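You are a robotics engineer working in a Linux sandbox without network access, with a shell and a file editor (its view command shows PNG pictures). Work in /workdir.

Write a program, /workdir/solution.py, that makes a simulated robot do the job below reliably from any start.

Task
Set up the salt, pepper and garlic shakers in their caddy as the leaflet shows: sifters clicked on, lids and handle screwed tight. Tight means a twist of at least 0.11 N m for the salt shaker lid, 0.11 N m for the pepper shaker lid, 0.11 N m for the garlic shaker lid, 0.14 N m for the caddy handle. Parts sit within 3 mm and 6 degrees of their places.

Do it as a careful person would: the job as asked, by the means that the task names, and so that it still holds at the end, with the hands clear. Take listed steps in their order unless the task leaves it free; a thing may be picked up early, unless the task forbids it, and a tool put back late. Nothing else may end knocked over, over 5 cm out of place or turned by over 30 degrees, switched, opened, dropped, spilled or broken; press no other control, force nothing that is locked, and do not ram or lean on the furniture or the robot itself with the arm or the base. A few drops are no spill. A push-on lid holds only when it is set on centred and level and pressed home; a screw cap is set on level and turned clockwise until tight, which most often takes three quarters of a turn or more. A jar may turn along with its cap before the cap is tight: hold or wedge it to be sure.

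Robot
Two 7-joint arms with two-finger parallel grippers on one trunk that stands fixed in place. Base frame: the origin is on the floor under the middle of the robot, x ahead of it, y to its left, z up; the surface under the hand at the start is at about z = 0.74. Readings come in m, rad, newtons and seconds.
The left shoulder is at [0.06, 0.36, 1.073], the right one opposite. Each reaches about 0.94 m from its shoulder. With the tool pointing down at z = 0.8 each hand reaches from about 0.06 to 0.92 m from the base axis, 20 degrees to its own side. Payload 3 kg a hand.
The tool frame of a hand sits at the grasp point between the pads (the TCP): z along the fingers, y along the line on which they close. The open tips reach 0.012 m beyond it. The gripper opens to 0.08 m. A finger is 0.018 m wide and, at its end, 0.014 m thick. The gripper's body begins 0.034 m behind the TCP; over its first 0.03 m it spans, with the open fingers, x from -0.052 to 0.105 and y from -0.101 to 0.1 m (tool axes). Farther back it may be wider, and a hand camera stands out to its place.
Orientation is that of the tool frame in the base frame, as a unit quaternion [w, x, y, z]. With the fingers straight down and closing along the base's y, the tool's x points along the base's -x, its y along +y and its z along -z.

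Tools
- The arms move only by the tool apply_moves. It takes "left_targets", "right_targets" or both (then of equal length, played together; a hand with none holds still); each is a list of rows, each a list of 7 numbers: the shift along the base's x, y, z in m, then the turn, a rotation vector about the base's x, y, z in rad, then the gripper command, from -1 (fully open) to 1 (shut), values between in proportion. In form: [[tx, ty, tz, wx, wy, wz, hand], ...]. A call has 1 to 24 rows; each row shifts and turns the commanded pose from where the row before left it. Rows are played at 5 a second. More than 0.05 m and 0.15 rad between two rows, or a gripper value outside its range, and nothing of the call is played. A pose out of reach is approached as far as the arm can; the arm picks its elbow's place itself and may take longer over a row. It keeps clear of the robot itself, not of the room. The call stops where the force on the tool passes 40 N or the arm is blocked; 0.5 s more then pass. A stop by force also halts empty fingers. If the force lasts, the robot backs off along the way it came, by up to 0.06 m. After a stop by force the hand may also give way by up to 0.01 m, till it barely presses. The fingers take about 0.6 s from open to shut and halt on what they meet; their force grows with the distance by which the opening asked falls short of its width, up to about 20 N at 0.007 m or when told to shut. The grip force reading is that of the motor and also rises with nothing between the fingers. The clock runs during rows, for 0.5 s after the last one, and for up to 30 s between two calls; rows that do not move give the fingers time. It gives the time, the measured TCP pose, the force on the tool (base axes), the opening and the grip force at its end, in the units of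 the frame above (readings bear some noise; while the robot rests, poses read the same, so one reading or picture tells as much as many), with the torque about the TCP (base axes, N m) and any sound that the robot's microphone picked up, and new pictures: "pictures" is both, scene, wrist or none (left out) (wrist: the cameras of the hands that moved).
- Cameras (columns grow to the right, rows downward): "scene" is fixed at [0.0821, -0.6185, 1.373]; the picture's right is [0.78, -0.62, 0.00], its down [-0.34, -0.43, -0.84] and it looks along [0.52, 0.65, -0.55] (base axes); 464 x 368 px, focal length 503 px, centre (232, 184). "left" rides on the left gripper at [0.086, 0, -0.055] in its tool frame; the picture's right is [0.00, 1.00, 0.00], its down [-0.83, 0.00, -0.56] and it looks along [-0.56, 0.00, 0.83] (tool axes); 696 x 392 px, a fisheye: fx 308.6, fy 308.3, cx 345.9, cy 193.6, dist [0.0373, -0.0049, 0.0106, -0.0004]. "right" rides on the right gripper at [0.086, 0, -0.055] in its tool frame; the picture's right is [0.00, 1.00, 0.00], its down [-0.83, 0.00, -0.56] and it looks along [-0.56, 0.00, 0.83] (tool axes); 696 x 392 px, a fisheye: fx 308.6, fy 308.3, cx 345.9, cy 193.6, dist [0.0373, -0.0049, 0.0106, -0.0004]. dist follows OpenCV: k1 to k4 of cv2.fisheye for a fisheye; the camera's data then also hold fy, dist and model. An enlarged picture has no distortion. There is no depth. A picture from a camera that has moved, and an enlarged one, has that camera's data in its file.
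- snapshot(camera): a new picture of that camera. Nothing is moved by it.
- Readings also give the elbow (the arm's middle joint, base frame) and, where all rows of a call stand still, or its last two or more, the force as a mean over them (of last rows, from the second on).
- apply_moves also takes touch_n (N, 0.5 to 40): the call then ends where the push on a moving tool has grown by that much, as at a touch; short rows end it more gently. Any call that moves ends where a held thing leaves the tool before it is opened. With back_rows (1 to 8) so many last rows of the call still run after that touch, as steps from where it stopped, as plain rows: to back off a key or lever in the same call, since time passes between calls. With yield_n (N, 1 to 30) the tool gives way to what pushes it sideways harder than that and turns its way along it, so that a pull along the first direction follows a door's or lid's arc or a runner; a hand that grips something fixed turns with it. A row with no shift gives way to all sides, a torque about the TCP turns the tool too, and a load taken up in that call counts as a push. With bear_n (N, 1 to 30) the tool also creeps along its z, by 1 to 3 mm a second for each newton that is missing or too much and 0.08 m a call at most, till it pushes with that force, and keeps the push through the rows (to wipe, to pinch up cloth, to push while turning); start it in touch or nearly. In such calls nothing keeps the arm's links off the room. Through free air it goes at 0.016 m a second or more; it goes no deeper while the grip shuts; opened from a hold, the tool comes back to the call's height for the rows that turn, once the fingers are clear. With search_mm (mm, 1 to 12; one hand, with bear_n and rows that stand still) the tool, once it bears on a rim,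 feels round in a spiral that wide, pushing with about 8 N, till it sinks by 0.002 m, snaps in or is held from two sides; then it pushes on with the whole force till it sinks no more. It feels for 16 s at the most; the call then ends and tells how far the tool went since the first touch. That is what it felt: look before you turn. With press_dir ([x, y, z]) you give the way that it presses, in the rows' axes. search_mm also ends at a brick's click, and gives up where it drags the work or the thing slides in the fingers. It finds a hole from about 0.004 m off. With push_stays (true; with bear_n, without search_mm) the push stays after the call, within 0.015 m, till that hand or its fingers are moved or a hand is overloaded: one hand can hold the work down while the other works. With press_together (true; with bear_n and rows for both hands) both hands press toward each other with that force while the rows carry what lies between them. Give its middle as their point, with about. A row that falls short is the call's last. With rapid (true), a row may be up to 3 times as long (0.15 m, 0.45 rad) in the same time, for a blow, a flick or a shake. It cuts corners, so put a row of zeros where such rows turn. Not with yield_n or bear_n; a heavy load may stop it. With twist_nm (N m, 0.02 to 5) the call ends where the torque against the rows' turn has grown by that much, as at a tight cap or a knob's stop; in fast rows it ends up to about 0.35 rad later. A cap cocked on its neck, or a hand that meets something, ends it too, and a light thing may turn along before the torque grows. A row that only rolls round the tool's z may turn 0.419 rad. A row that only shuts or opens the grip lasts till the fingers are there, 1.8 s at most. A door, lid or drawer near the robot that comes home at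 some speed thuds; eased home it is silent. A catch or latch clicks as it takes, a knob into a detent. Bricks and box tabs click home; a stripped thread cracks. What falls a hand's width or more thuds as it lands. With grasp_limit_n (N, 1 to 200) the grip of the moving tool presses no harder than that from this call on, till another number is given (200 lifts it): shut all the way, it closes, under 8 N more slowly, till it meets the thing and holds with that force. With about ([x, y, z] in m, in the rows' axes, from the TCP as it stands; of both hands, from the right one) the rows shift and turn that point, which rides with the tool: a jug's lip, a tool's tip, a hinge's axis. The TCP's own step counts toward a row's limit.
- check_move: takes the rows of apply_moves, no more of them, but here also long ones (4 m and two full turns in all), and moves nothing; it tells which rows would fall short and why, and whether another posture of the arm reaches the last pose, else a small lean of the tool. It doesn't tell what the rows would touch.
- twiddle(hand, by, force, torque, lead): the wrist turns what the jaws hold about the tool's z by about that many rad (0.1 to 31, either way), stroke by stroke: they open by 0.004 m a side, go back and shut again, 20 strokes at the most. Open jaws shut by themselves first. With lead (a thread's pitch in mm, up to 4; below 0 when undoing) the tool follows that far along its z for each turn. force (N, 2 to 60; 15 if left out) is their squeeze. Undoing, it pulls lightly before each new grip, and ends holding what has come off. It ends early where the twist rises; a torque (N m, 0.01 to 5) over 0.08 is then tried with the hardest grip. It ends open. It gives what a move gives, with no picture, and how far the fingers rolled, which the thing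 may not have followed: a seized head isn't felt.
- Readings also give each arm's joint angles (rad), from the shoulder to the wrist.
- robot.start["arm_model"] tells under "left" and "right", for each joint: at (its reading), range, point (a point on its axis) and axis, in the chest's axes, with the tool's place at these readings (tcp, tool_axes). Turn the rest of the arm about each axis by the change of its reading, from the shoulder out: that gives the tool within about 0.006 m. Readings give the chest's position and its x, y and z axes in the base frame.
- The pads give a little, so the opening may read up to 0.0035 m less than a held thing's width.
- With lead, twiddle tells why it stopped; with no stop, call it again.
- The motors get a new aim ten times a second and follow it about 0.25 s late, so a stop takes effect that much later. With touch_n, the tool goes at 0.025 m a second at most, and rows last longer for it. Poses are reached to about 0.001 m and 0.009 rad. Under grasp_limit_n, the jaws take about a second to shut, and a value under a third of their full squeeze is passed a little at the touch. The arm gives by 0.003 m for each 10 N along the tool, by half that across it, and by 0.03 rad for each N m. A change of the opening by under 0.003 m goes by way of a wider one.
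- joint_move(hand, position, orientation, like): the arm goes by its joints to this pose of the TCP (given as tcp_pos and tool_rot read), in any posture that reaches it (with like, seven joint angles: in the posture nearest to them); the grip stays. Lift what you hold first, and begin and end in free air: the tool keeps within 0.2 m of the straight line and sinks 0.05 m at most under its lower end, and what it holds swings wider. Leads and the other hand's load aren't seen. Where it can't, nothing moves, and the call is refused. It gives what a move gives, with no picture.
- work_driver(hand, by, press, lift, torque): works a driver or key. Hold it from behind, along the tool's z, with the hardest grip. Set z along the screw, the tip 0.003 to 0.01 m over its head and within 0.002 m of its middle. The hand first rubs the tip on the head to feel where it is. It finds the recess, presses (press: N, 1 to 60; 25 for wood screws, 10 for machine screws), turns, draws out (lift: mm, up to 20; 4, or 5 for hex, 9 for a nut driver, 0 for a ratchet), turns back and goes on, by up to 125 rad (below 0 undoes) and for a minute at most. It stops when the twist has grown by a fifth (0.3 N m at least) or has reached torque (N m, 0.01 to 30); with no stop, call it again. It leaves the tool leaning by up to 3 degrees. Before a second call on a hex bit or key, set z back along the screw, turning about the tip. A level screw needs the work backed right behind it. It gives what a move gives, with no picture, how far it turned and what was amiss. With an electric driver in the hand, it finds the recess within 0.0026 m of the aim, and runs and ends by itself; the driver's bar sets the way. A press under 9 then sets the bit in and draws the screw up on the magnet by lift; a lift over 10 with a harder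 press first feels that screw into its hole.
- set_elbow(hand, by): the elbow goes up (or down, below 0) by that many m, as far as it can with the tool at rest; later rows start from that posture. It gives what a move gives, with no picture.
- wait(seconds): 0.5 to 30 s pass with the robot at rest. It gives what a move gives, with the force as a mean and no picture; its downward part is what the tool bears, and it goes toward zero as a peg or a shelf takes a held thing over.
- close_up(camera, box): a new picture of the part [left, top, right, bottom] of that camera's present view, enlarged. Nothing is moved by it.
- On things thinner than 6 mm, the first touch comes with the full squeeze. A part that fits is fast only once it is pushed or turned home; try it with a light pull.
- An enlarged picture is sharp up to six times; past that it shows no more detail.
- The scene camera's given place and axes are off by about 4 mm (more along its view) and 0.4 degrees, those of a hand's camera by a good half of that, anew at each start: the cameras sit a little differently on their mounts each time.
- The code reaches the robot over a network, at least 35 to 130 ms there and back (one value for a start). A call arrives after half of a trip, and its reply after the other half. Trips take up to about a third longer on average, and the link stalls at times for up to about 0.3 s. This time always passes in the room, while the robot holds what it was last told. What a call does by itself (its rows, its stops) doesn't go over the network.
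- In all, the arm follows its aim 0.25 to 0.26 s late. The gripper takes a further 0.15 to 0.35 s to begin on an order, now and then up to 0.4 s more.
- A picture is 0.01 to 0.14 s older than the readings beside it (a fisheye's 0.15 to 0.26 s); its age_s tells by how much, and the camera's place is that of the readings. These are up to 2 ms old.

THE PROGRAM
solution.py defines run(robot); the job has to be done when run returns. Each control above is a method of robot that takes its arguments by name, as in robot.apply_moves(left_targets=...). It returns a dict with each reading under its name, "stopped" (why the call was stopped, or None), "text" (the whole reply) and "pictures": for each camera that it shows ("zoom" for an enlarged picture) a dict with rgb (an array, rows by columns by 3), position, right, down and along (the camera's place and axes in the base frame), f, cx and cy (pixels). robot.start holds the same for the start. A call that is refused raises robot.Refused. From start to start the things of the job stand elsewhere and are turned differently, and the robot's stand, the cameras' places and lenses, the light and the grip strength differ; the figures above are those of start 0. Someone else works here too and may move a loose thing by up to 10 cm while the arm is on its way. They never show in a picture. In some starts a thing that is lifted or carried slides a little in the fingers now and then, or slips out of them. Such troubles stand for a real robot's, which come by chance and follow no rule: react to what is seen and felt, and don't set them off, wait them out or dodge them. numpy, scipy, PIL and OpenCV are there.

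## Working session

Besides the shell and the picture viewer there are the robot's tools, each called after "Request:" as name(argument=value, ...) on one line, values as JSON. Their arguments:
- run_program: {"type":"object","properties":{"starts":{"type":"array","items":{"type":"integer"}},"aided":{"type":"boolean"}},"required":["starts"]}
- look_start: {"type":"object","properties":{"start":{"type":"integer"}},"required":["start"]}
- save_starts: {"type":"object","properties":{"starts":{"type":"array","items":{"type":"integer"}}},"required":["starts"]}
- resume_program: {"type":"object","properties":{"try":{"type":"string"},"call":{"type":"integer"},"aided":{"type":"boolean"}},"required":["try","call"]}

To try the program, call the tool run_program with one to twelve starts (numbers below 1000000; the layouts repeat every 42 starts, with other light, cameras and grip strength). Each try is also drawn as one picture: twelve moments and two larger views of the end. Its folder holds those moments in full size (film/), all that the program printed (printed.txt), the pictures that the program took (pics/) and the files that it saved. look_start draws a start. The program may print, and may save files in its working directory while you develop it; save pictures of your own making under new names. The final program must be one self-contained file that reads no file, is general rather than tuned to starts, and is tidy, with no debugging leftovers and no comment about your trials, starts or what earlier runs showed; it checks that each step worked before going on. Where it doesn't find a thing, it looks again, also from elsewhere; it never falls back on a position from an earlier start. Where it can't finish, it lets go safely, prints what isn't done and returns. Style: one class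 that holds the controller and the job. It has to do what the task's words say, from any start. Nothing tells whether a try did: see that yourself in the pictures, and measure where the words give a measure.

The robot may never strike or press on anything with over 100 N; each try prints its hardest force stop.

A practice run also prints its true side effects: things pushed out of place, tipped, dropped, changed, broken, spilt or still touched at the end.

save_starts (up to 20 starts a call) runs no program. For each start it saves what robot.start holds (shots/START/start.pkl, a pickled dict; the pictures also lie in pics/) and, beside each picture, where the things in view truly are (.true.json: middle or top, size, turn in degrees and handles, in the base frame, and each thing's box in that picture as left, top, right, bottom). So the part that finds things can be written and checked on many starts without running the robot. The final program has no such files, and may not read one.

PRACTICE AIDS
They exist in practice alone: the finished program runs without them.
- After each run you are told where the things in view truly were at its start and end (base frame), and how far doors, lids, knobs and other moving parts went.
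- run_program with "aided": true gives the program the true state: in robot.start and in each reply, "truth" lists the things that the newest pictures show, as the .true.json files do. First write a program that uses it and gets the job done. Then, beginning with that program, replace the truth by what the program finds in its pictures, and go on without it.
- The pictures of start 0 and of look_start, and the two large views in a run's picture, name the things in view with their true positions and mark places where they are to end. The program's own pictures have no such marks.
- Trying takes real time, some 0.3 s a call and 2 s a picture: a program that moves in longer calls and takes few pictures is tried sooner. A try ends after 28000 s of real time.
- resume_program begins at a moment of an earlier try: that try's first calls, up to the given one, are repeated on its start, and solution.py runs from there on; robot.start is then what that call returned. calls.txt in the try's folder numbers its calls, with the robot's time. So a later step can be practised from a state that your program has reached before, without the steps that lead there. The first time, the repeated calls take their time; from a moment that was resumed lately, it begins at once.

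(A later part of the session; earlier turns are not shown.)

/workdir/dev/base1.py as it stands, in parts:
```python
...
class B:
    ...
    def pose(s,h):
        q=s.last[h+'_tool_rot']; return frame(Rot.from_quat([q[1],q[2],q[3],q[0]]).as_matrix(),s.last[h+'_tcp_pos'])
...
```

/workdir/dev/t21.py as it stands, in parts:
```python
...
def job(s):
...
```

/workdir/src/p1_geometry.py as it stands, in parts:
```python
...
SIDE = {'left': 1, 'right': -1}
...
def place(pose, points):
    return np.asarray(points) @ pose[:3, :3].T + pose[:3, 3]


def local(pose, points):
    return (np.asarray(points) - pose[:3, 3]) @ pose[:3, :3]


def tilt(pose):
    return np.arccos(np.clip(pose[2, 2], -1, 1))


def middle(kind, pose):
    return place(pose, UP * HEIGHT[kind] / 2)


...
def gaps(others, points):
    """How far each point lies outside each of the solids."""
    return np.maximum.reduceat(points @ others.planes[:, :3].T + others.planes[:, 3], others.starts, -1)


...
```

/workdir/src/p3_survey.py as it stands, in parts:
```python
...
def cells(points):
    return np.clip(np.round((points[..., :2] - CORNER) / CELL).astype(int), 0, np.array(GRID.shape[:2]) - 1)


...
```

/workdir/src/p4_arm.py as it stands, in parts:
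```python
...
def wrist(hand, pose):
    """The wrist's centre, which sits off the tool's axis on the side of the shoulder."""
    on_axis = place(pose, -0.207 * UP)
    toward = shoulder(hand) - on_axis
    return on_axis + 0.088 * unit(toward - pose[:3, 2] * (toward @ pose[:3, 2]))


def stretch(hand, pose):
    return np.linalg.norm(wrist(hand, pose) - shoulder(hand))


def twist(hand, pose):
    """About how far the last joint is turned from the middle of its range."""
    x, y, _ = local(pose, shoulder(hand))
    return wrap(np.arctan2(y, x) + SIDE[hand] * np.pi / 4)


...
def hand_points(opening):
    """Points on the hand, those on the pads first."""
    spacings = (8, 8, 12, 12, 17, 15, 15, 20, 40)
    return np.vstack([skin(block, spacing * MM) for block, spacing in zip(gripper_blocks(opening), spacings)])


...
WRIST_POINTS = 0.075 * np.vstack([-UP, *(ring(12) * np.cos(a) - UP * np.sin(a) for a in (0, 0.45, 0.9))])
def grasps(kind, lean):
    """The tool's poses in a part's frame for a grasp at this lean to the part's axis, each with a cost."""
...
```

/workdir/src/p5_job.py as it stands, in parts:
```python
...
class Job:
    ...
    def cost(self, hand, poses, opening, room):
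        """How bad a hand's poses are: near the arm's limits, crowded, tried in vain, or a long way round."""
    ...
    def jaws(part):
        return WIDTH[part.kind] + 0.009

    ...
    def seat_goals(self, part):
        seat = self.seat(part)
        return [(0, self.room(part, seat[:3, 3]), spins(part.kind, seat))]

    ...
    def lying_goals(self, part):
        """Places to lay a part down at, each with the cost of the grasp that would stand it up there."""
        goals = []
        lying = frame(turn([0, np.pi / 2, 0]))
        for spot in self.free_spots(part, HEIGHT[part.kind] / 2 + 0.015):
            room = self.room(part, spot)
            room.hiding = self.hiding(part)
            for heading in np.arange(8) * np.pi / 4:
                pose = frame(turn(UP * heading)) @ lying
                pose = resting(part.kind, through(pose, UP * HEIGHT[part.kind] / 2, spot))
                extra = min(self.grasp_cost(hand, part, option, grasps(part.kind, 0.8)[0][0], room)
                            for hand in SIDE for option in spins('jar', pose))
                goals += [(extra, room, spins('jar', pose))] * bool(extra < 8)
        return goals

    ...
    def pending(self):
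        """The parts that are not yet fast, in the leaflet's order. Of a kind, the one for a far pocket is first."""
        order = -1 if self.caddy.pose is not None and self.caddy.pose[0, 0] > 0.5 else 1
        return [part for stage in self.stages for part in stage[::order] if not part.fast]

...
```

```bash
cd /workdir && cat src/p2_vision.py && cat dev/t21.py && cat dev/trace.py
```

```text
# ---------------------------------------------------------------- pictures

def chroma(rgb):
    """Log red over green, log blue over green, and log brightness."""
    logs = np.log(rgb + 4)
    return logs[..., 0] - logs[..., 1], logs[..., 2] - logs[..., 1], logs.mean(-1)


def tints(rgb):
    """How blue, red and green each pixel is, from 0 to 1."""
    a, b, _ = chroma(rgb)
    pure = np.stack([1.5 * np.minimum(b, -a), np.minimum(a, a + 1.5 * b), 1.5 * np.minimum(-a, -b)], -1)
    return np.clip((pure - 0.05) / 0.4, 0, 1)


def features(rgb):
    """For each kind of edge but the last, a value that falls across it from the inside out."""
    a, b, light = chroma(rgb)
    off_wood = (np.stack([a, b], -1) - WOOD) @ [[-0.7, 0.7, -0.85], [0.7, 0.7, -0.5]]
    pure = tints(rgb)
    rest = np.stack([-2 * light, np.minimum(6 * a + 2.2 * b, 2.2), np.clip(-2.5 * b - 0.8, 0, 1)], -1)
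    return np.concatenate([pure, 0.7 * np.clip(off_wood / 0.25, 0, 1) + 0.45 * pure, rest], -1)


def white_balance(pictures):
    """Gains that give the wood, which fills most of these pictures, its usual colour."""
    a, b, _ = chroma(np.concatenate([p['rgb'][::3, ::3] for p in pictures]).astype('f4'))
    wood = (a - b > 0.25) & (a - b < 0.8)
    return np.exp([WOOD[0] - np.median(a[wood]), 0, WOOD[1] - np.median(b[wood])]).astype('f4')


def make_view(picture, gains, camera, hand_blocks=()):
    """A picture with its camera's pose and a mask of what neither the hand nor the lens's rim hides."""
    view = SimpleNamespace(
        rgb=cv2.GaussianBlur(picture['rgb'].astype('f4') * gains, (0, 0), 0.7),
        pose=camera, eye=camera[:3, 3], dist=picture.get('dist'),
        focal=np.array([picture['f'], picture.get('fy', picture['f'])]),
        centre=np.array([picture['cx'], picture['cy']]) - 0.5)
    mask = np.ones(view.rgb.shape[:2], 'u1')
    for block in hand_blocks:
        if local(camera, block)[:, 2].min() > 0.01:
            cv2.fillConvexPoly(mask, cv2.convexHull(np.round(project(view, block)).astype('i4')), 0)
    if view.dist is not None:
        rows, columns = np.ogrid[:mask.shape[0], :mask.shape[1]]
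        mask[np.hypot(columns - view.centre[0], rows - view.centre[1]) > 1.1 * view.focal[0]] = 0
    mask[[0, -1]] = mask[:, [0, -1]] = 0
    view.mask = cv2.erode(mask, np.ones((7, 7))) > 0
    return view


def fisheye_factor(view, angle):
    return np.polyval([*view.dist[::-1], 1], angle ** 2)


def project(view, points):
    p = local(view.pose, points)
    if view.dist is None:
        scale = 1 / np.maximum(p[..., 2], 1e-3)
    else:
        off_axis = np.hypot(p[..., 0], p[..., 1]) + 1e-12
        angle = np.arctan2(off_axis, p[..., 2])
        scale = angle * fisheye_factor(view, np.minimum(angle, 1.3)) / off_axis
    return p[..., :2] * scale[..., None] * view.focal + view.centre


def on_level(view, pixels, z):
    """Where the rays through pixels meet the height z."""
    xy = (np.asarray(pixels) - view.centre) / view.focal
    if view.dist is not None:
        angle = radius = np.linalg.norm(xy, axis=-1, keepdims=True) + 1e-12
        for _ in range(5):
            angle = radius / fisheye_factor(view, angle)
        xy = xy * np.tan(np.minimum(angle, 1.5)) / radius
    rays = np.concatenate([xy, np.ones_like(xy[..., :1])], -1) @ view.pose[:3, :3].T
    return view.eye + rays * (z - view.eye[2]) / np.minimum(rays[..., 2:], -1e-3)


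def sample(image, pixels):
    grid = np.ascontiguousarray(pixels, 'f4')
    return cv2.remap(image, grid, None, cv2.INTER_LINEAR, borderMode=cv2.BORDER_REPLICATE)


def shows(view, points):
    pixels = np.clip(project(view, points), 0, np.array(view.mask.shape[::-1]) - 1).astype(int)
    return view.mask[pixels[..., 1], pixels[..., 0]]


# ---------------------------------------------------------------- outlines
# An outline is an array with a row for each edge point: its place, the edge's direction
# (the inside lies to the left of it), and what the inside looks like.

def edge_rows(points, directions, inside):
    return np.column_stack([points, unit(directions), np.broadcast_to(inside, len(points))])


def path_edges(corners, inside, spacing=3):
    """Edge points along a path through corners given in mm."""
    rows = []
    for a, b in zip(np.array(corners[:-1], float), np.array(corners[1:], float)):
        length = np.linalg.norm(b - a)
        steps = np.linspace(1.5 / length, 1 - 1.5 / length, int(length / spacing) + 1)[:, None]
        rows.append(edge_rows((a + (b - a) * steps) * MM, np.tile(b - a, (len(steps), 1)), inside))
    return np.vstack(rows)


def circle_edges(radius, z, inside, count, sense=1):
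    spokes = ring(count)
    return edge_rows((spokes * radius + UP * z) * MM, sense * np.cross(UP, spokes), inside)


def silhouette(profile, eye, inside):
    """The outline of a round part seen from eye, without what the part itself hides."""
    z, r = np.array(profile, float).T * MM
    spokes = ring(int(10 + 1.8 * r.max() / MM))
    slope = np.diff(r) / np.diff(z)
    facing = (spokes @ eye)[:, None] - r[:-1] - slope * (eye[2] - z[:-1]) > 0
    facing = np.column_stack([np.full(len(spokes), eye[2] < z[0]), facing,
                              np.full(len(spokes), eye[2] > z[-1])])
    i, k = np.nonzero(facing[:, 1:] != facing[:, :-1])
    points = [spokes[i] * r[k, None] + UP * z[k, None]]
    directions = [np.cross(UP, spokes[i]) * np.where(facing[i, k + 1], 1, -1)[:, None]]
    heights = np.arange(z[0] + 1.2 * MM, z[-1] - MM, 2.5 * MM)
    k = np.searchsorted(z, heights) - 1
    radii = np.interp(heights, z, r)
    cosine = (radii + slope[k] * (eye[2] - heights)) / max(np.hypot(*eye[:2]), 1e-6)
    side = np.abs(cosine) < 0.97
    for sense in (1, -1):
        angle = np.arctan2(eye[1], eye[0]) + sense * np.arccos(cosine[side])
        out = np.column_stack([np.cos(angle), np.sin(angle), 0 * angle])
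        points.append(out * radii[side, None] + UP * heights[side, None])
        directions.append(sense * (out * slope[k][side, None] + UP))
    points, directions = np.vstack(points), np.vstack(directions)
    rays = eye - points
    along = (np.r_[z, heights] - points[:, 2:]) / (rays[:, 2:] + 1e-12)
    miss = np.linalg.norm(points[:, None, :2] + along[..., None] * rays[:, None, :2], axis=2) - np.r_[r, radii]
    free = miss.min(1) > -0.05 * MM
    return edge_rows(points[free], directions[free], inside)


def jar_face(colour):
    y, x = -LABEL.plane, LABEL.half
    band = [(-x, y, LABEL.band), (x, y, LABEL.band), (x, y, LABEL.top), (-x, y, LABEL.top)]
    paper = [band[0], (-x, y, LABEL.foot), (x, y, LABEL.foot), band[1]]
    return np.vstack([path_edges(band + band[:1], colour, 2.5), path_edges(paper, ANY, 5)])


def caddy_tags():
    rows = []
    for spice in SPICES:
        left, right = POCKET[spice][0] / MM + np.array([-1, 1]) * TAG.half
        corners = [(left, *TAG.low), (right, *TAG.low), (right, *TAG.high), (left, *TAG.high)]
        rows.append(path_edges(corners + corners[:1], COLOUR[spice], 4))
    return np.vstack(rows)


def caddy_rim():
    x, y, z = RIM.end, RIM.back, RIM.z
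    square = RIM.pocket * np.array([(1, 1, 0), (-1, 1, 0), (-1, -1, 0), (1, -1, 0), (1, 1, 0)])
    paths = [[(x, -34, z), (x, y, z), (-x, y, z), (-x, -34, z)]]
    paths += [square + [*pocket[:2] / MM, z] for pocket in POCKET.values()]
    return np.vstack([path_edges(path, ANY, 6) for path in paths])


PAD_EDGES = np.vstack([path_edges(line, DARK, 0.8) for line in [*PAD_LINES, *PAD_LINES[:, ::-1] * [1, -1, 1]]])
JAR_FACES = {colour: jar_face(colour) for colour in COLOUR.values()}
CADDY_TAGS = caddy_tags()
CADDY_RIM = caddy_rim()


def facing_quarters(eye, least):
    """The turns that bring a jar's first face to each of those that face eye by at least that cosine."""
    quarters = [turn(UP * k * np.pi / 2) for k in range(4)]
    return [q for q in quarters if -unit(eye @ q - np.array([0, -LABEL.plane, LABEL.band]) * MM)[1] > least]


def outline(kind, colour, view, pose):
    """The edges of a part that face a camera and are large enough for it, in the part's frame."""
    eye = local(pose, view.eye)
    pixel = np.linalg.norm(eye) / view.focal[0]
    rows = [np.zeros((0, 7))]
    if kind == 'pads':
        rows.append(PAD_EDGES)
    elif kind == 'caddy':
        if unit(eye - CADDY_TAGS[:, :3].mean(0)) @ [0, -0.62, 0.79] > 0.2:
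            rows.append(CADDY_TAGS)
        rows.append(CADDY_RIM)
        if pixel < 0.5 * MM:
            rows.append(silhouette(STUD_PROFILE, eye - STUD, ANY) + [*STUD, 0, 0, 0, 0])
    elif kind == 'jar':
        face = JAR_FACES[colour]
        for quarter in facing_quarters(eye, max(0.15, pixel / (4.5 * MM))):
            rows.append(edge_rows(face[:, :3] @ quarter.T, face[:, 3:6] @ quarter.T, face[:, 6]))
        if unit(eye - UP * HEIGHT[kind])[2] > 0.4:
            rows.append(circle_edges(FILLING.radius, FILLING.z, ANY, 24))
    elif kind == 'handle':
        z = PROFILE[kind][1][0]
        body, collar = silhouette(PROFILE[kind], eye, WALNUT), circle_edges(12.45, 18, BRASS, 32, sense=-1)
        body[body[:, 2] < (z + 0.1) * MM, 6] = BRASS
        rows += [body, collar[unit(collar[:, :2]) @ unit(eye - UP * z * MM)[:2] > 0.2]]
    else:
        rows.append(silhouette(PROFILE[kind], eye, colour + GLOSSY))
        if kind == 'sifter' and eye[2] > 0.04 and pixel < 0.5 * MM:
            rows.append(circle_edges(1.7, HEIGHT[kind] / MM, colour, 8, sense=-1))
    return np.vstack(rows)


# ---------------------------------------------------------------- fitting

def find_edges(view, others, pose, edges, reach):
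    """Seeks the picture's edge across each point of an outline, up to reach away.

    Returns the points in view, their outward normals, the edges' offsets along these,
    how clear each edge is (0 to 1), the size of a pixel there and the kind of each edge.
    """
    points = place(pose, edges[:, :3])
    keep = shows(view, points) & ~hidden(others, view.eye, points)
    points, edges = points[keep], edges[keep]
    if not len(points):
        return (points, points, *np.zeros((4, 0)))
    inside = edges[:, 6].astype(int)
    normals = unit(np.cross(edges[:, 3:6] @ pose[:3, :3].T, view.eye - points))
    pixels = project(view, points)
    across = project(view, points + normals * MM) - pixels
    pixel = MM / np.linalg.norm(across, axis=1)
    span = max(reach / np.median(pixel), 1.5)
    step = max(span / 24, 0.75, 0.12 * MM / np.median(pixel))
    count = int(np.ceil(span / step))
    offsets = np.arange(-count - 3, count + 4) * step
    rgb = sample(view.rgb, pixels[:, None] + unit(across)[:, None] * offsets[:, None])
    rise = np.linalg.norm(rgb[:, 2:] - rgb[:, :-2], axis=2)
    rows = np.arange(len(points))
    value, logs = features(rgb)[rows, :, np.minimum(inside, BRASS)], np.log(rgb + 12)
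    fall = np.where((inside == ANY)[:, None], 3 * np.abs(logs[:, 1:-5] - logs[:, 5:-1]).max(2),
                    value[:, :-6] - value[:, 6:])
    fall = np.clip(fall, 0, 1) * ((rise[:, 2:-2] >= rise[:, 1:-3]) & (rise[:, 2:-2] >= rise[:, 3:-1]))
    best = np.argmax(fall * rise[:, 2:-2] ** 0.2 / (1 + (offsets[3:-3] / span) ** 2), axis=1)
    clear = np.clip(fall[rows, best] / 0.2 - 0.4, 0, 1)
    before, peak, after = (rise[rows, best + k] for k in (1, 2, 3))
    fraction = np.clip((after - before) / np.maximum(2 * (2 * peak - before - after), 1e-6), -0.5, 0.5)
    return points, normals, (offsets[best + 3] + fraction * step) * pixel, clear, pixel, inside


def robust_step(rows, offsets, weights, scale, stiffness, drift):
    """The change of pose that meets most offsets, under a prior from which it has drifted so far."""
    step = np.zeros(6)
    for width in (3, 1.5, 1):
        w = weights / (1 + ((offsets - rows @ step) / (scale * width)) ** 2) ** 2
        step = np.linalg.solve((rows.T * w) @ rows + stiffness, (rows.T * w) @ offsets - stiffness @ drift)
    return step


LOOSE = (0.03, 0.03, 0.03, 0.5, 0.5, 0.5)
LEVEL = (0.03, 0.03, 0.002, 1e-3, 1e-3, 0.5)
FLAT = (0.03, 0.03, 1e-5, 1e-4, 1e-4, 0.5)


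def fit(views, kind, colour, pose, reaches, others=NOTHING, spread=LOOSE, axes=np.eye(3)):
    """Fits a part's outline to views, seeking edges within each of reaches (mm) in turn.

    spread is how far the pose may be off, as shifts and turns along axes. Returns the pose
    and its support: about the share of the outline in view that lies on edges.
    """
    basis = np.kron(np.eye(2), axes)
    stiffness = basis @ np.diag(np.array(spread) ** -2.0) @ basis.T
    drift = np.zeros(6)
    for reach in reaches:
        found = [find_edges(view, others, pose, outline(kind, colour, view, pose), reach * MM)
                 for view in views]
        points, normals, offsets, clear, pixel, inside = map(np.concatenate, zip(*found))
        if clear.sum() < 6:
            return pose, 0.0
        centre = middle(kind, pose)
        rows = np.hstack([normals, np.cross(points - centre, normals)])
        scale = np.maximum(reach * MM / 2.5, pixel)
        step = robust_step(rows, offsets, clear / scale ** 2, scale, stiffness, drift)
        pose, drift = moved(turned(pose, step[3:], centre), step[:3]), drift + step
    met = clear * (np.abs(offsets - rows @ step) < 0.25 * MM + 0.6 * pixel)
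    counted = inside == colour if kind == 'jar' else inside >= 0
    return pose, met[counted].sum() / (counted.sum() + 15)

# offline planner test on recorded surveys
from lab import *
import sys
for f in sorted(glob.glob('/workdir/src/p[45]*.py')): exec(compile(open(f).read(),f,'exec'))
import os
def job(s):
    j=Job(SimpleNamespace(start={'left_tool_rot':[0,0,1,0],'right_tool_rot':[0,0,1,0],'left_tcp_pos':[.5,.3,1],'right_tcp_pos':[.5,-.3,1]})); f=f'/tmp/job{s}.pkl'
    if not os.path.exists(f):
        log,T,M=load(s); V=[l['view'] for l in log if l['tag']=='survey']
        j.leaflet=find_leaflet(V); j.slabs,j.rails=find_boards(V); j.cloth=cloth_heights(V); j.find(V,j.parts,.3)
        pickle.dump((j.leaflet,j.slabs,j.rails,j.cloth,[p.pose for p in j.parts]),open(f,'wb'))
    j.leaflet,j.slabs,j.rails,j.cloth,P=pickle.load(open(f,'rb'))
    for p,q in zip(j.parts,P): p.pose=q; p.lost=False
    return j
for s in map(int,sys.argv[1:] if __name__=='__main__' else []):
    j=job(s)
    print('start',s)
    for p in j.pending():
        for k in range(3):
            t0=time.time()
            try: h,g,route=j.plan(p)
            except RuntimeError as e: print('  ',e); break
            Tt=p.pose@g; room=j.room(p,middle(p.kind,p.pose)); room.hiding=j.hiding(p); c=j.grasp_cost(h,p,p.pose,g,room); t1=time.time()-t0
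            c2,rel=j.best_release(h,p,g,route(p))
            if c+c2>4.5 or route!=j.seat_goals or abs(g[2,0])>.2: print(f"  {p.name:18s} t{np.degrees(tilt(p.pose)):3.0f} {h:5s} {route.__name__:14s} h{g[2,3]*1e3:.0f} lam{np.degrees(np.arctan2(-g[2,0],-g[2,2])):4.0f} lean{np.degrees(leaning(Tt)):3.0f} st{stretch(h,Tt):.3f} pick {c:.1f} put {c2:.1f} lean{np.degrees(leaning(rel)):3.0f} at{rel[:2,3]} {t1:.1f}s")
            p.pose=rel@np.linalg.inv(g)
            if route==j.seat_goals:
                p.mounted=True
                if p.kind!='jar':
                    h,g=j.plan_fastening(p,j.seat(p)); Tt=j.seat(p)@g
                    if leaning(Tt)>.01: print('   fasten',p.name,h,np.degrees(leaning(Tt)).round(),twist(h,Tt).round(2),stretch(h,Tt).round(3))
                break


# ======== development trace (not part of the final program)
import pickle, time, traceback
np.set_printoptions(precision=4, suppress=True, linewidth=250)
_F = open('log.txt', 'w'); _T = {}; _V = []; _N = [0]; _J = [None]
def _p(*a): print(*a, file=_F, flush=True)
def _mm(v): return '(' + ' '.join('%.1f' % (x * 1e3) for x in v) + ')'
class _Robot:
    def __init__(s, r):
        s._r = r; s.start = r.start; s.Refused = r.Refused; s.t = r.start['time_s']
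        for t in r.start.get('truth') or []: _T[t['name']] = t
    def __getattr__(s, n):
        def call(**k):
            r = getattr(s._r, n)(**k); _N[0] += 1
            for t in r.get('truth') or []:
                o = _T.get(t['name']); j = _J[0]
                if o and 'centre' in o and np.linalg.norm(np.subtract(o['centre'], t['centre'])) > .006 and j and getattr(j, 'cur', '') != t['name']:
                    _p(f"** #{_N[0]} moved {t['name']} {o['centre']} -> {t['centre']} tilt {o.get('tilt')}->{t.get('tilt')} (last seen #{o.get('call')})")
                _T[t['name']] = dict(t, call=_N[0])
            s.t = r.get('time_s', s.t)
            ex = [l[:90] for l in r['text'].split('\n') if l.startswith(('heard', 'fingers rolled', 'strokes'))]
            if n not in ('snapshot', 'close_up'):
                hs = [k['hand']] if 'hand' in k else [h for h in SIDE if h + '_targets' in k]
                if r['stopped'] or ex or 'touch_n' in k or 'twist_nm' in k or n != 'apply_moves':
                    h = hs[0]; _p(f"   #{_N[0]} [{s.t:.0f}] {n[:7]} {h} p{r[h+'_tcp_pos']} F{r[h+'_force']} M{r[h+'_ft_torque']} w{r[h+'_opening']}", (r['stopped'] or '').split(';')[0][:150].replace('the force on the tool changed by as much as was asked', 'touch'), *ex)
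            return r
        return call
def _err(part):
    t = _T.get({'caddy': 'iron caddy'}.get(part.name, part.name))
    if part.pose is None: return 'none'
    out = f"at{_mm(middle(part.kind, part.pose))} t{np.degrees(tilt(part.pose)):.1f}"
    if t and t.get('call', 0) >= _N[0] - 2: out += f" ERR{_mm(middle(part.kind, part.pose) - t['centre'])} tt{t['tilt']} ty{t['yaw']}"
    return out
_last = []
_fit0 = fit
def fit(*a, **k):
    r = _fit0(*a, **k); _last.append(r[1]); return r
def _wrap(name, after=None, before=None):
    f = getattr(Job, name)
    def g(s, *a, **k):
        if before: _p(f"#{_N[0]} [{s.robot.t:.0f}] {name}", before(s, *a))
        t0 = time.process_time(); n0 = len(_last)
        try: r = f(s, *a, **k)
        except RuntimeError as e:
            if not getattr(e, 'seen', 0): e.seen = 1; _p(f"!! #{_N[0]} [{s.robot.t:.0f}] {name}: {e}", 'best %.2f' % max(_last[n0:] + [0]))
            raise
        if after:
            o = after(s, r, *a)
            if o: _p(f"  #{_N[0]} {name}", o, 's%.2f' % max(_last[n0:]) if _last[n0:] else '', '%.1fs' % (time.process_time() - t0) if time.process_time() - t0 > 1 else '')
        return r
    setattr(Job, name, g)
def _plan(s, r, part):
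    T = part.pose @ r[1]
    return f"{r[0]} {r[2].__name__} h{r[1][2,3]*1e3:.1f} lam{np.degrees(np.arctan2(-r[1][2,0], -r[1][2,2])):.0f} lean{np.degrees(leaning(T)):.0f} tw{twist(r[0],T):.2f} st{stretch(r[0],T):.3f}"
_wrap('advance', before=lambda s, p: setattr(s, 'cur', p.name) or '======== ' + p.name)
_wrap('survey', after=lambda s, r, l: '\n' + '\n'.join(f"      {p.name} {'LOST' if p.lost else ''} {_err(p)}" for p in s.parts if not p.mounted))
_wrap('plan', after=_plan)
_wrap('inspect', after=lambda s, r, p, v: _err(p))
_wrap('measure', after=lambda s, r, p, v: p.name + ' ' + _err(p))
_wrap('plan_fastening', after=lambda s, r, p, P: f"{r[0]} lean{np.degrees(leaning(P@r[1])):.0f} tw{twist(r[0],P@r[1]):.2f} st{stretch(r[0],P@r[1]):.3f}")
_wrap('measure_held', after=lambda s, r: f"{r} {_err(s.held.part)} tcp-in-part{_mm(np.linalg.inv(s.held.pose)[:3,3])} axis{s.held.pose[:3,2]}")
_wrap('check_seated', after=lambda s, r, h, p: f"{_err(p)} misfit{_mm(s.misfit(p)[:2])} {p.mounted}")
_wrap('lower', after=lambda s, r, h, p, rel, o: f"{r} off{_mm(s.tcp(h)[:3,3]-rel[:3,3])}")
_wrap('reach_for', after=lambda s, r, h, p, T: f"off{_mm(s.tcp(h)[:3,3]-T[:3,3])}")
_wrap('set_grip', after=lambda s, r, h, o, *a: f"{s.opening(h)}")
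_wrap('fasten', after=lambda s, r, p: f"fast {p.fast}")
_wrap('find', after=lambda s, r, v, ps, l: len(v) == 1 and '; '.join(f"{p.name} {'LOST' if p.lost else ''} {_err(p)}" for p in ps))
for _n in ('go', 'put', 'pick', 'approach', 'look_for', 'note', 'put_back'): _wrap(_n)
_view0 = Job.view
def _view(s, hand, picture):
    v = _view0(s, hand, picture)
    _V.append(dict(call=_N[0], hand=hand, tcp=s.tcp(hand), opening=s.opening(hand), mount=s.cameras[hand].mount, gains=s.cameras[hand].gains,
                   pic={k: x for k, x in picture.items() if k != 'rgb'}, parts={p.name: p.pose for p in s.parts}, truth=dict(_T)))
    return v
Job.view = _view
def run(robot):
    job = _J[0] = Job(_Robot(robot)); t0 = time.time()
    try:
        globals().get('experiment', Job.run)(job)
    except Exception:
        _p(traceback.format_exc()); print(traceback.format_exc()[-600:])
    _p('truth', {n: (t['centre'], t.get('tilt'), t.get('yaw')) for n, t in _T.items() if any(w in n for w in ('salt', 'pepper', 'garlic', 'caddy'))})
    _p('end', job.robot.t, 'cpu %.0f' % time.process_time(), 'wall %.0f' % (time.time() - t0))
    pickle.dump(dict(views=_V, furniture=(job.slabs, job.rails, job.leaflet, job.cloth), cameras={h: (c.gains, c.mount) for h, c in job.cameras.items()}), open('log.pkl', 'wb'))
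```

```bash
cd /workdir && grep -n -A16 "def lying_goals" /tmp/src_009/p5_job.py; grep -n -B1 -A14 "def grasp" /tmp/src_009/p4_arm.py | head -40; grep -h "plan " runs/009_start0/log.txt | head -20
```

```text
359:    def lying_goals(self, part):
360-        """Places to lay a part down at, each with the cost of the grasp that would stand it up there."""
361-        goals = []
362-        lying = squared(part.kind, part.pose)
363-        lying = turned(lying, swing(lying[:3, 2], unit(lying[:3, 2] * [1, 1, 0])), lying[:3, 3])
364-        upward = max(spins(part.kind, lying), key=lambda pose: pose[2, 0])
365-        lying = turned(lying, swing(upward[:3, 0], UP), lying[:3, 3])
366-        for spot in self.free_spots(part, HEIGHT[part.kind] / 2 + 0.015):
367-            room = self.room(part, spot)
368-            room.hiding = self.hiding(part)
369-            for heading in np.arange(8) * np.pi / 4:
370-                pose = frame(turn(UP * heading)) @ lying
371-                pose = resting(part.kind, through(pose, UP * HEIGHT[part.kind] / 2, spot))
372-                grasp = tool(UP * grasp_heights(part.kind, 0.9)[0][0], 0, -0.9)
373-                grasps = [np.linalg.inv(pose) @ option @ grasp for option in spins(part.kind, pose)]
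374-                extra = min(self.grasp_cost(hand, part, pose, option, room) for hand in SIDE for option in grasps)
375-                goals += [(extra, room, [pose])] * bool(extra < 8)
88-
89:def grasp_heights(kind, lean):
90-    """Where along a part's axis it may be grasped at this lean to that axis, each with a cost."""
91-    tips = np.sign(np.cos(lean)) * (12.5 * abs(np.cos(lean)) + 9 * abs(np.sin(lean)))
92-    if kind == 'jar':
93-        return [(0.065, 0)] if np.cos(lean) > 0.8 else [(0.065, 0), (0.046, 0), (0.028, 0.3)]
94-    if kind == 'handle':
95-        return [(0.1085, 0)] if np.cos(lean) > 0.5 else [(0.1085, 0.5), (0.06, 0)]
96-    if abs(np.cos(lean)) < 0.4:
97-        return [(HEIGHT[kind] / 2, 0)]
98-    clearances = {'sifter': [(2, 0), (4, 2.5)], 'lid': [(5, 0), (14, 1.5)]}[kind]
99-    return [((tips + clear * np.sign(tips)) * MM + HEIGHT[kind] * (tips < 0), cost) for clear, cost in clearances]
  #9 plan left seat_goals h65.0 lam-0 lean0 tw1.37 st0.683  
  #29 plan left lying_goals h28.0 lam82 lean8 tw2.62 st0.538  
  #49 plan left standing_goals h65.0 lam45 lean45 tw-0.18 st0.484  
  #66 plan left seat_goals h65.0 lam-0 lean0 tw-0.76 st0.640  
  #85 plan right standing_goals h65.0 lam45 lean45 tw0.88 st0.505  
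  #104 plan right seat_goals h65.0 lam7 lean8 tw-0.20 st0.578  
  #123 plan left seat_goals h14.5 lam-0 lean25 tw-1.40 st0.629  1.8s
  #145 plan right seat_goals h14.5 lam-0 lean0 tw-1.00 st0.458  1.5s
  #166 plan left seat_goals h14.5 lam-0 lean0 tw-0.37 st0.565  1.1s
  #187 plan right seat_goals h17.5 lam-0 lean0 tw-0.94 st0.635  
  #216 plan right seat_goals h17.5 lam-0 lean0 tw0.63 st0.563  
  #245 plan right seat_goals h17.5 lam-0 lean0 tw1.20 st0.692  1.2s
  #273 plan right seat_goals h108.5 lam-0 lean0 tw-0.19 st0.596  
  #278 plan right seat_goals h108.5 lam-0 lean0 tw0.21 st0.422  
  #281 plan right seat_goals h108.5 lam-0 lean0 tw0.22 st0.422  
```

```bash
cd /workdir && sed -i 's/grasps(part.kind, 0.8)\[0\]\[0\]/grasps(part.kind, -0.8)[0][0]/' src/p5_job.py && cd dev && (OMP_NUM_THREADS=1 python t21.py 0 2 10 11 16 19 > /tmp/a.txt 2>&1 & OMP_NUM_THREADS=1 python t21.py 23 25 30 34 35 41 > /tmp/b.txt 2>&1; wait; cat /tmp/a.txt /tmp/b.txt | cut -c1-170)
```

```text
start 0
  pepper shaker      t 92 left  lying_goals    h28 lam  82 lean  9 st0.539 pick 2.0 put 2.2 lean  8 at[0.5273 0.3727] 1.0s
  pepper shaker      t 90 left  standing_goals h65 lam  45 lean 45 st0.550 pick 1.8 put 1.4 lean 45 at[ 0.4  -0.28] 0.5s
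  garlic shaker      t 90 right standing_goals h65 lam  45 lean 45 st0.507 pick 1.9 put 1.4 lean 45 at[0.42 0.22] 0.8s
  salt sifter        t 26 left  seat_goals     h16 lam -15 lean 11 st0.658 pick 2.7 put 2.2 lean 15 at[0.6198 0.0459] 10.2s
start 2
  salt shaker        t 88 left  lying_goals    h65 lam -82 lean  5 st0.577 pick 8.6 put 2.3 lean  8 at[ 0.361 -0.12 ] 0.6s
  salt shaker        t 90 left  standing_goals h65 lam  45 lean 45 st0.452 pick 1.8 put 1.5 lean 45 at[ 0.38 -0.12] 0.6s
  salt sifter        t  2 right seat_goals     h14 lam  -0 lean  2 st0.541 pick 3.7 put 2.2 lean  0 at[0.6236 0.0717] 2.9s
  pepper sifter      t  0 right seat_goals     h14 lam  -0 lean  0 st0.694 pick 3.6 put 2.1 lean  0 at[ 0.6251 -0.0003] 2.4s
  pepper shaker lid  t  0 right seat_goals     h18 lam  -0 lean  0 st0.673 pick 2.1 put 2.5 lean  0 at[ 0.6251 -0.0003] 2.6s
  garlic shaker lid  t  0 left  seat_goals     h19 lam   7 lean  8 st0.696 pick 2.2 put 2.8 lean  8 at[ 0.6267 -0.0722] 1.3s
start 10
  pepper sifter      t 19 right seat_goals     h18 lam -15 lean  9 st0.655 pick 14.3 put 2.2 lean 15 at[0.5809 0.0806] 1.7s
  caddy handle       t 90 right lying_goals    h61 lam-105 lean 15 st0.508 pick 4.1 put 3.7 lean 15 at[ 0.42 -0.06] 1.8s
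  caddy handle       t 90 left  standing_goals h110 lam  45 lean 45 st0.536 pick 2.3 put 1.4 lean 45 at[ 0.42   -0.1572] 2.7s
start 11
  salt shaker lid    t  0 right seat_goals     h28 lam -15 lean 15 st0.698 pick 3.3 put 2.5 lean 15 at[0.6433 0.1286] 2.9s
  pepper shaker lid  t  0 right standing_goals h29 lam -38 lean 38 st0.712 pick 27.9 put 1.3 lean 38 at[0.44 0.22] 1.2s
start 16
  garlic shaker      t 14 left  seat_goals     h65 lam  15 lean  1 st0.684 pick 1.7 put 1.0 lean 15 at[0.6663 0.1069] 0.2s
  salt sifter        t  0 left  seat_goals     h16 lam  -7 lean  8 st0.697 pick 3.1 put 2.3 lean  8 at[ 0.629  -0.0322] 2.8s
  pepper sifter      t  0 left  seat_goals     h17 lam -30 lean 30 st0.712 pick 9.2 put 2.8 lean 30 at[0.6476 0.0373] 1.5s
  garlic sifter      t  0 right seat_goals     h14 lam  -0 lean  0 st0.699 pick 2.5 put 2.4 lean  0 at[0.6663 0.1069] 1.5s
  salt shaker lid    t  0 right standing_goals h29 lam -45 lean 45 st0.711 pick 5.5 put 1.4 lean 45 at[0.4  0.04] 1.1s
  pepper shaker lid  t  0 right seat_goals     h19 lam   7 lean  8 st0.693 pick 1.9 put 2.6 lean  8 at[0.6476 0.0373] 2.1s
start 19
  pepper shaker      t 90 left  lying_goals    h28 lam-105 lean 15 st0.525 pick 1.2 put 2.3 lean 15 at[ 0.398 -0.1  ] 1.0s
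  pepper shaker      t 90 left  standing_goals h65 lam  45 lean 45 st0.435 pick 1.8 put 1.4 lean 45 at[ 0.38 -0.1 ] 0.6s
  salt sifter        t  0 left  seat_goals     h14 lam  -0 lean  0 st0.682 pick 7.3 put 1.9 lean  0 at[0.7127 0.1363] 2.3s
  garlic sifter      t  0 right seat_goals     h16 lam   7 lean  7 st0.712 pick 8.4 put 2.1 lean  8 at[0.5688 0.1391] 3.5s
start 23
  salt sifter        t  1 right seat_goals     h16 lam  -0 lean  1 st0.669 pick 3.0 put 2.3 lean  0 at[0.6764 0.0581] 3.6s
  pepper sifter      t  0 right seat_goals     h14 lam  -0 lean  0 st0.678 pick 2.8 put 2.9 lean  0 at[0.677 0.13 ] 5.3s
  garlic sifter      t  4 left  seat_goals     h18 lam  -7 lean  4 st0.438 pick 2.5 put 2.1 lean  7 at[0.6776 0.202 ] 5.8s
  pepper shaker lid  t  4 right seat_goals     h18 lam  -0 lean  4 st0.590 pick 1.4 put 3.3 lean  0 at[0.677 0.13 ] 3.2s
start 25
  salt sifter        t  0 right seat_goals     h14 lam  -0 lean  0 st0.705 pick 4.4 put 2.3 lean  0 at[0.6211 0.0971] 2.3s
  pepper shaker lid  t  0 left  seat_goals     h19 lam   7 lean  8 st0.708 pick 3.1 put 2.6 lean  8 at[0.6211 0.0251] 2.5s
  caddy handle       t 89 left  standing_goals h109 lam  53 lean 37 st0.526 pick 4.4 put 1.6 lean 52 at[ 0.42   -0.1768] 3.3s
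start 30
  pepper shaker      t 90 left  lying_goals    h46 lam -98 lean  7 st0.500 pick 1.0 put 2.1 lean  8 at[0.46 0.12] 1.0s
  pepper shaker      t 90 right standing_goals h65 lam  45 lean 45 st0.485 pick 1.8 put 1.4 lean 45 at[0.38 0.18] 0.7s
  salt sifter        t  2 right seat_goals     h16 lam  -0 lean  2 st0.536 pick 2.0 put 3.0 lean  0 at[0.6218 0.1968] 3.2s
  garlic sifter      t  2 right seat_goals     h16 lam  -0 lean  2 st0.542 pick 2.6 put 2.1 lean  0 at[0.6219 0.0528] 4.4s
  salt shaker lid    t  3 left  seat_goals     h18 lam  -0 lean  3 st0.683 pick 2.2 put 2.5 lean  0 at[0.6218 0.1968] 2.6s
start 34
  garlic shaker      t 90 left  lying_goals    h46 lam  90 lean  0 st0.529 pick 1.2 put 2.2 lean  0 at[ 0.42 -0.1 ] 2.1s
  garlic shaker      t 90 left  standing_goals h65 lam  45 lean 45 st0.559 pick 1.8 put 1.4 lean 45 at[ 0.42 -0.1 ] 0.6s
  garlic shaker      t  0 left  seat_goals     h65 lam  15 lean 15 st0.455 pick 1.4 put 2.0 lean 15 at[0.8219 0.0258] 0.2s
  garlic sifter      t  0 right standing_goals h16 lam  -0 lean  0 st0.698 pick 4.5 put 0.9 lean  0 at[0.44 0.02] 2.3s
  garlic sifter      t  0 left  seat_goals     h16 lam  15 lean 15 st0.402 pick 2.0 put 2.9 lean 15 at[0.8219 0.0258] 2.3s
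   fasten garlic sifter left 12.0 -1.96 0.707
  garlic shaker lid  t  0 right seat_goals     h20 lam  23 lean 22 st0.461 pick 1.2 put 3.8 lean 22 at[0.8219 0.0258] 2.0s
   fasten garlic shaker lid left 12.0 -2.14 0.705
start 35
  garlic shaker      t  0 left  seat_goals     h73 lam  30 lean 30 st0.507 pick 1.3 put 28.9 lean 30 at[ 0.8327 -0.0197] 0.4s
  salt shaker        t 90 left  lying_goals    h46 lam -98 lean  8 st0.619 pick 1.2 put 2.1 lean  8 at[0.5  0.14] 1.2s
  salt shaker        t 90 right standing_goals h65 lam  45 lean 45 st0.520 pick 1.8 put 1.4 lean 45 at[0.52 0.04] 0.7s
  garlic sifter      t  0 right seat_goals     h16 lam  15 lean 15 st0.507 pick 2.1 put 3.6 lean 15 at[ 0.8327 -0.0197] 3.3s
   fasten garlic sifter right 17.0 1.69 0.711
  pepper sifter      t  0 right seat_goals     h16 lam   7 lean  8 st0.713 pick 11.9 put 2.4 lean  8 at[ 0.7607 -0.0194] 1.7s
  salt sifter        t 30 right seat_goals     h17 lam  38 lean 13 st0.610 pick 4.5 put 2.7 lean 37 at[ 0.6887 -0.019 ] 4.4s
  garlic shaker lid  t  0 right seat_goals     h28 lam  15 lean 15 st0.685 pick 2.1 put 3.4 lean 15 at[ 0.8327 -0.0197] 0.9s
   fasten garlic shaker lid right 22.0 2.06 0.69
start 41
  pepper sifter      t  0 left  seat_goals     h17 lam -23 lean 22 st0.714 pick 8.8 put 2.9 lean 22 at[ 0.7163 -0.0159] 1.3s
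  garlic shaker lid  t  0 right seat_goals     h18 lam  -0 lean  0 st0.649 pick 1.5 put 3.2 lean  0 at[0.7256 0.0555] 1.7s
  caddy handle       t 90 right lying_goals    h62 lam -90 lean  0 st0.505 pick 1.0 put 2.9 lean  0 at[ 0.4795 -0.06  ] 2.3s
  caddy handle       t 90 left  standing_goals h110 lam  45 lean 45 st0.435 pick 2.3 put 1.4 lean 45 at[0.5386 0.0224] 3.9s
```

```bash
cd /workdir/dev && cat > t32.py <<'E'
from t21 import *
j=job(35); p=j.pending()[0]; print(p.name, j.caddy.pose.round(3))
seats=j.seat_goals(p); room=seats[0][1]
for lean in np.radians([-37.5,-30,-22.5,-15,-7.5,0,7.5,15,22.5,30]):
  for h in SIDE:
    for g,e in grasps('jar',lean):
      r=[(round(j.cost(h,[P@g],j.jaws(p),room),1),round(stretch(h,P@g),3),round(twist(h,P@g),2)) for P in seats[0][2]]
      print(round(np.degrees(lean)),h,round(g[2,3],3),sorted(r)[:1], min(r,key=lambda x:x[1]))
E
OMP_NUM_THREADS=1 python t32.py | sed 's/np.float64//g'
```

```text
garlic shaker [[ 1.     0.005 -0.     0.761]
 [-0.005  1.     0.    -0.01 ]
 [ 0.    -0.     1.     0.74 ]
 [ 0.     0.     0.     1.   ]]
-38 left 0.065 [((56.1), (0.688), (1.47))] ((56.1), (0.688), (1.47))
-38 left 0.046 [((123.8), (0.692), (1.49))] ((123.8), (0.692), (1.49))
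-38 left 0.028 [((154.9), (0.697), (1.5))] ((154.9), (0.697), (1.5))
-38 right 0.065 [((56.0), (0.671), (-1.43))] ((56.0), (0.671), (-1.43))
-38 right 0.046 [((123.6), (0.675), (-1.44))] ((123.6), (0.675), (-1.44))
-38 right 0.028 [((154.6), (0.68), (-1.46))] ((154.6), (0.68), (-1.46))
-30 left 0.065 [((54.9), (0.7), (1.39))] ((54.9), (0.7), (1.39))
-30 left 0.073 [((28.9), (0.698), (1.39))] ((28.9), (0.698), (1.39))
-30 right 0.065 [((54.4), (0.682), (-1.35))] ((54.4), (0.682), (-1.35))
-30 right 0.073 [((28.5), (0.681), (-1.35))] ((28.5), (0.681), (-1.35))
-22 left 0.065 [((38.2), (0.714), (1.33))] ((38.2), (0.714), (1.33))
-22 left 0.073 [((33.5), (0.713), (1.33))] ((33.5), (0.713), (1.33))
-22 right 0.065 [((37.4), (0.697), (-1.3))] ((37.4), (0.697), (-1.3))
-22 right 0.073 [((32.8), (0.696), (-1.29))] ((32.8), (0.696), (-1.29))
-15 left 0.065 [(inf, (0.732), (1.29))] (inf, (0.732), (1.29))
-15 left 0.073 [(inf, (0.731), (1.29))] (inf, (0.731), (1.29))
-15 right 0.065 [((48.5), (0.714), (-1.25))] ((48.5), (0.714), (-1.25))
-15 right 0.073 [((38.8), (0.714), (-1.25))] ((38.8), (0.714), (-1.25))
-7 left 0.065 [(inf, (0.752), (1.26))] (inf, (0.752), (1.26))
-7 left 0.073 [(inf, (0.751), (1.26))] (inf, (0.751), (1.26))
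-7 right 0.065 [(inf, (0.735), (-1.23))] (inf, (0.735), (-1.23))
-7 right 0.073 [(inf, (0.734), (-1.22))] (inf, (0.734), (-1.22))
0 left 0.065 [(inf, (0.775), (-1.9))] (inf, (0.775), (1.24))
0 left 0.073 [(inf, (0.774), (-1.9))] (inf, (0.774), (1.24))
0 right 0.065 [(inf, (0.758), (-2.78))] (inf, (0.758), (-1.2))
0 right 0.073 [(inf, (0.757), (-2.78))] (inf, (0.757), (-1.2))
7 left 0.065 [(inf, (0.752), (-1.88))] (inf, (0.752), (-1.88))
7 left 0.073 [(inf, (0.751), (-1.88))] (inf, (0.751), (-1.88))
7 right 0.065 [(inf, (0.735), (1.92))] (inf, (0.735), (1.92))
7 right 0.073 [(inf, (0.734), (1.92))] (inf, (0.734), (1.92))
15 left 0.065 [(inf, (0.732), (-1.85))] (inf, (0.732), (-1.85))
15 left 0.073 [(inf, (0.731), (-1.85))] (inf, (0.731), (-1.85))
15 right 0.065 [((48.9), (0.714), (1.89))] ((48.9), (0.714), (1.89))
15 right 0.073 [((39.2), (0.714), (1.89))] ((39.2), (0.714), (1.89))
22 left 0.065 [((38.4), (0.714), (-1.81))] ((38.4), (0.714), (-1.81))
22 left 0.073 [((33.8), (0.713), (-1.81))] ((33.8), (0.713), (-1.81))
22 right 0.065 [((37.7), (0.697), (1.85))] ((37.7), (0.697), (1.85))
22 right 0.073 [((33.0), (0.696), (1.85))] ((33.0), (0.696), (1.85))
30 left 0.065 [((55.0), (0.7), (-1.75))] ((55.0), (0.7), (-1.75))
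30 left 0.073 [((29.1), (0.698), (-1.75))] ((29.1), (0.698), (-1.75))
30 right 0.065 [((54.6), (0.682), (1.79))] ((54.6), (0.682), (1.79))
30 right 0.073 [((28.7), (0.681), (1.79))] ((28.7), (0.681), (1.79))
```

```bash
cd /workdir/dev && cat > t32.py <<'E'
from t21 import *
j=job(35); p=j.pending()[0]
for q in j.parts: print(q.name, middle(q.kind,q.pose).round(3), np.degrees(tilt(q.pose)).round())
print('leaflet',j.leaflet[0].round(3)[:2], 'rails',[r.mean(0).round(3) for r in j.rails])
seats=j.seat_goals(p); room=seats[0][1]
g=grasps('jar',np.radians(-22.5))[1][0]
for P in seats[0][2]:
    T=P@g
    if stretch('right',T)<.715:
        pts=np.vstack([place(T,hand_points(j.jaws(p))),wrist('right',T)+WRIST_POINTS]); G=gaps(room,pts); print(G.min(0).round(3)); k=np.unravel_index(G.argmin(),G.shape); print(k,pts[k[0]], local(T,pts[k[0]]))
        r,c=np.moveaxis(cells(pts),-1,0); print((j.cloth[r,c]-pts[:,2]).max())
E
OMP_NUM_THREADS=1 python t32.py | sed 's/np.float64//g'; ls ../shots/35/pics 2>/dev/null
```

```text
caddy [ 0.761 -0.01   0.762] 0.0
salt shaker [0.758 0.345 0.763] 90.0
pepper shaker [0.785 0.133 0.795] 0.0
garlic shaker [0.706 0.177 0.795] 0.0
salt sifter [ 0.754 -0.142  0.753] 30.0
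pepper sifter [ 0.87  -0.34   0.754] 0.0
garlic sifter [ 0.6   -0.049  0.745] 0.0
salt shaker lid [ 0.77  -0.285  0.762] 0.0
pepper shaker lid [ 0.755 -0.356  0.758] 21.0
garlic shaker lid [ 0.866 -0.257  0.762] 0.0
caddy handle [ 0.82  -0.121  0.802] 0.0
leaflet [[ 0.928 -0.186  0.74 ]
 [ 0.928  0.236  0.74 ]] rails [array([ 0.899, -0.245,  0.76 ]), array([ 0.845, -0.317,  0.75 ]), array([0.881, 0.184, 0.76 ])]
[ 0.069  0.081  0.096  0.107  0.107  0.074  0.185  0.068  0.029  0.039  0.058  0.046  0.027  0.033  0.084  0.201  0.091  0.137  0.231  0.115  0.022 -0.007]
(np.int64(298), np.int64(21)) [ 0.8121 -0.1226  0.8525] [ 0.0077 -0.103  -0.034 ]
-0.06900735492070897
000_left.json
000_left.png
000_left.true.json
000_right.json
000_right.png
000_right.true.json
000_scene.json
000_scene.png
000_scene.true.json
```

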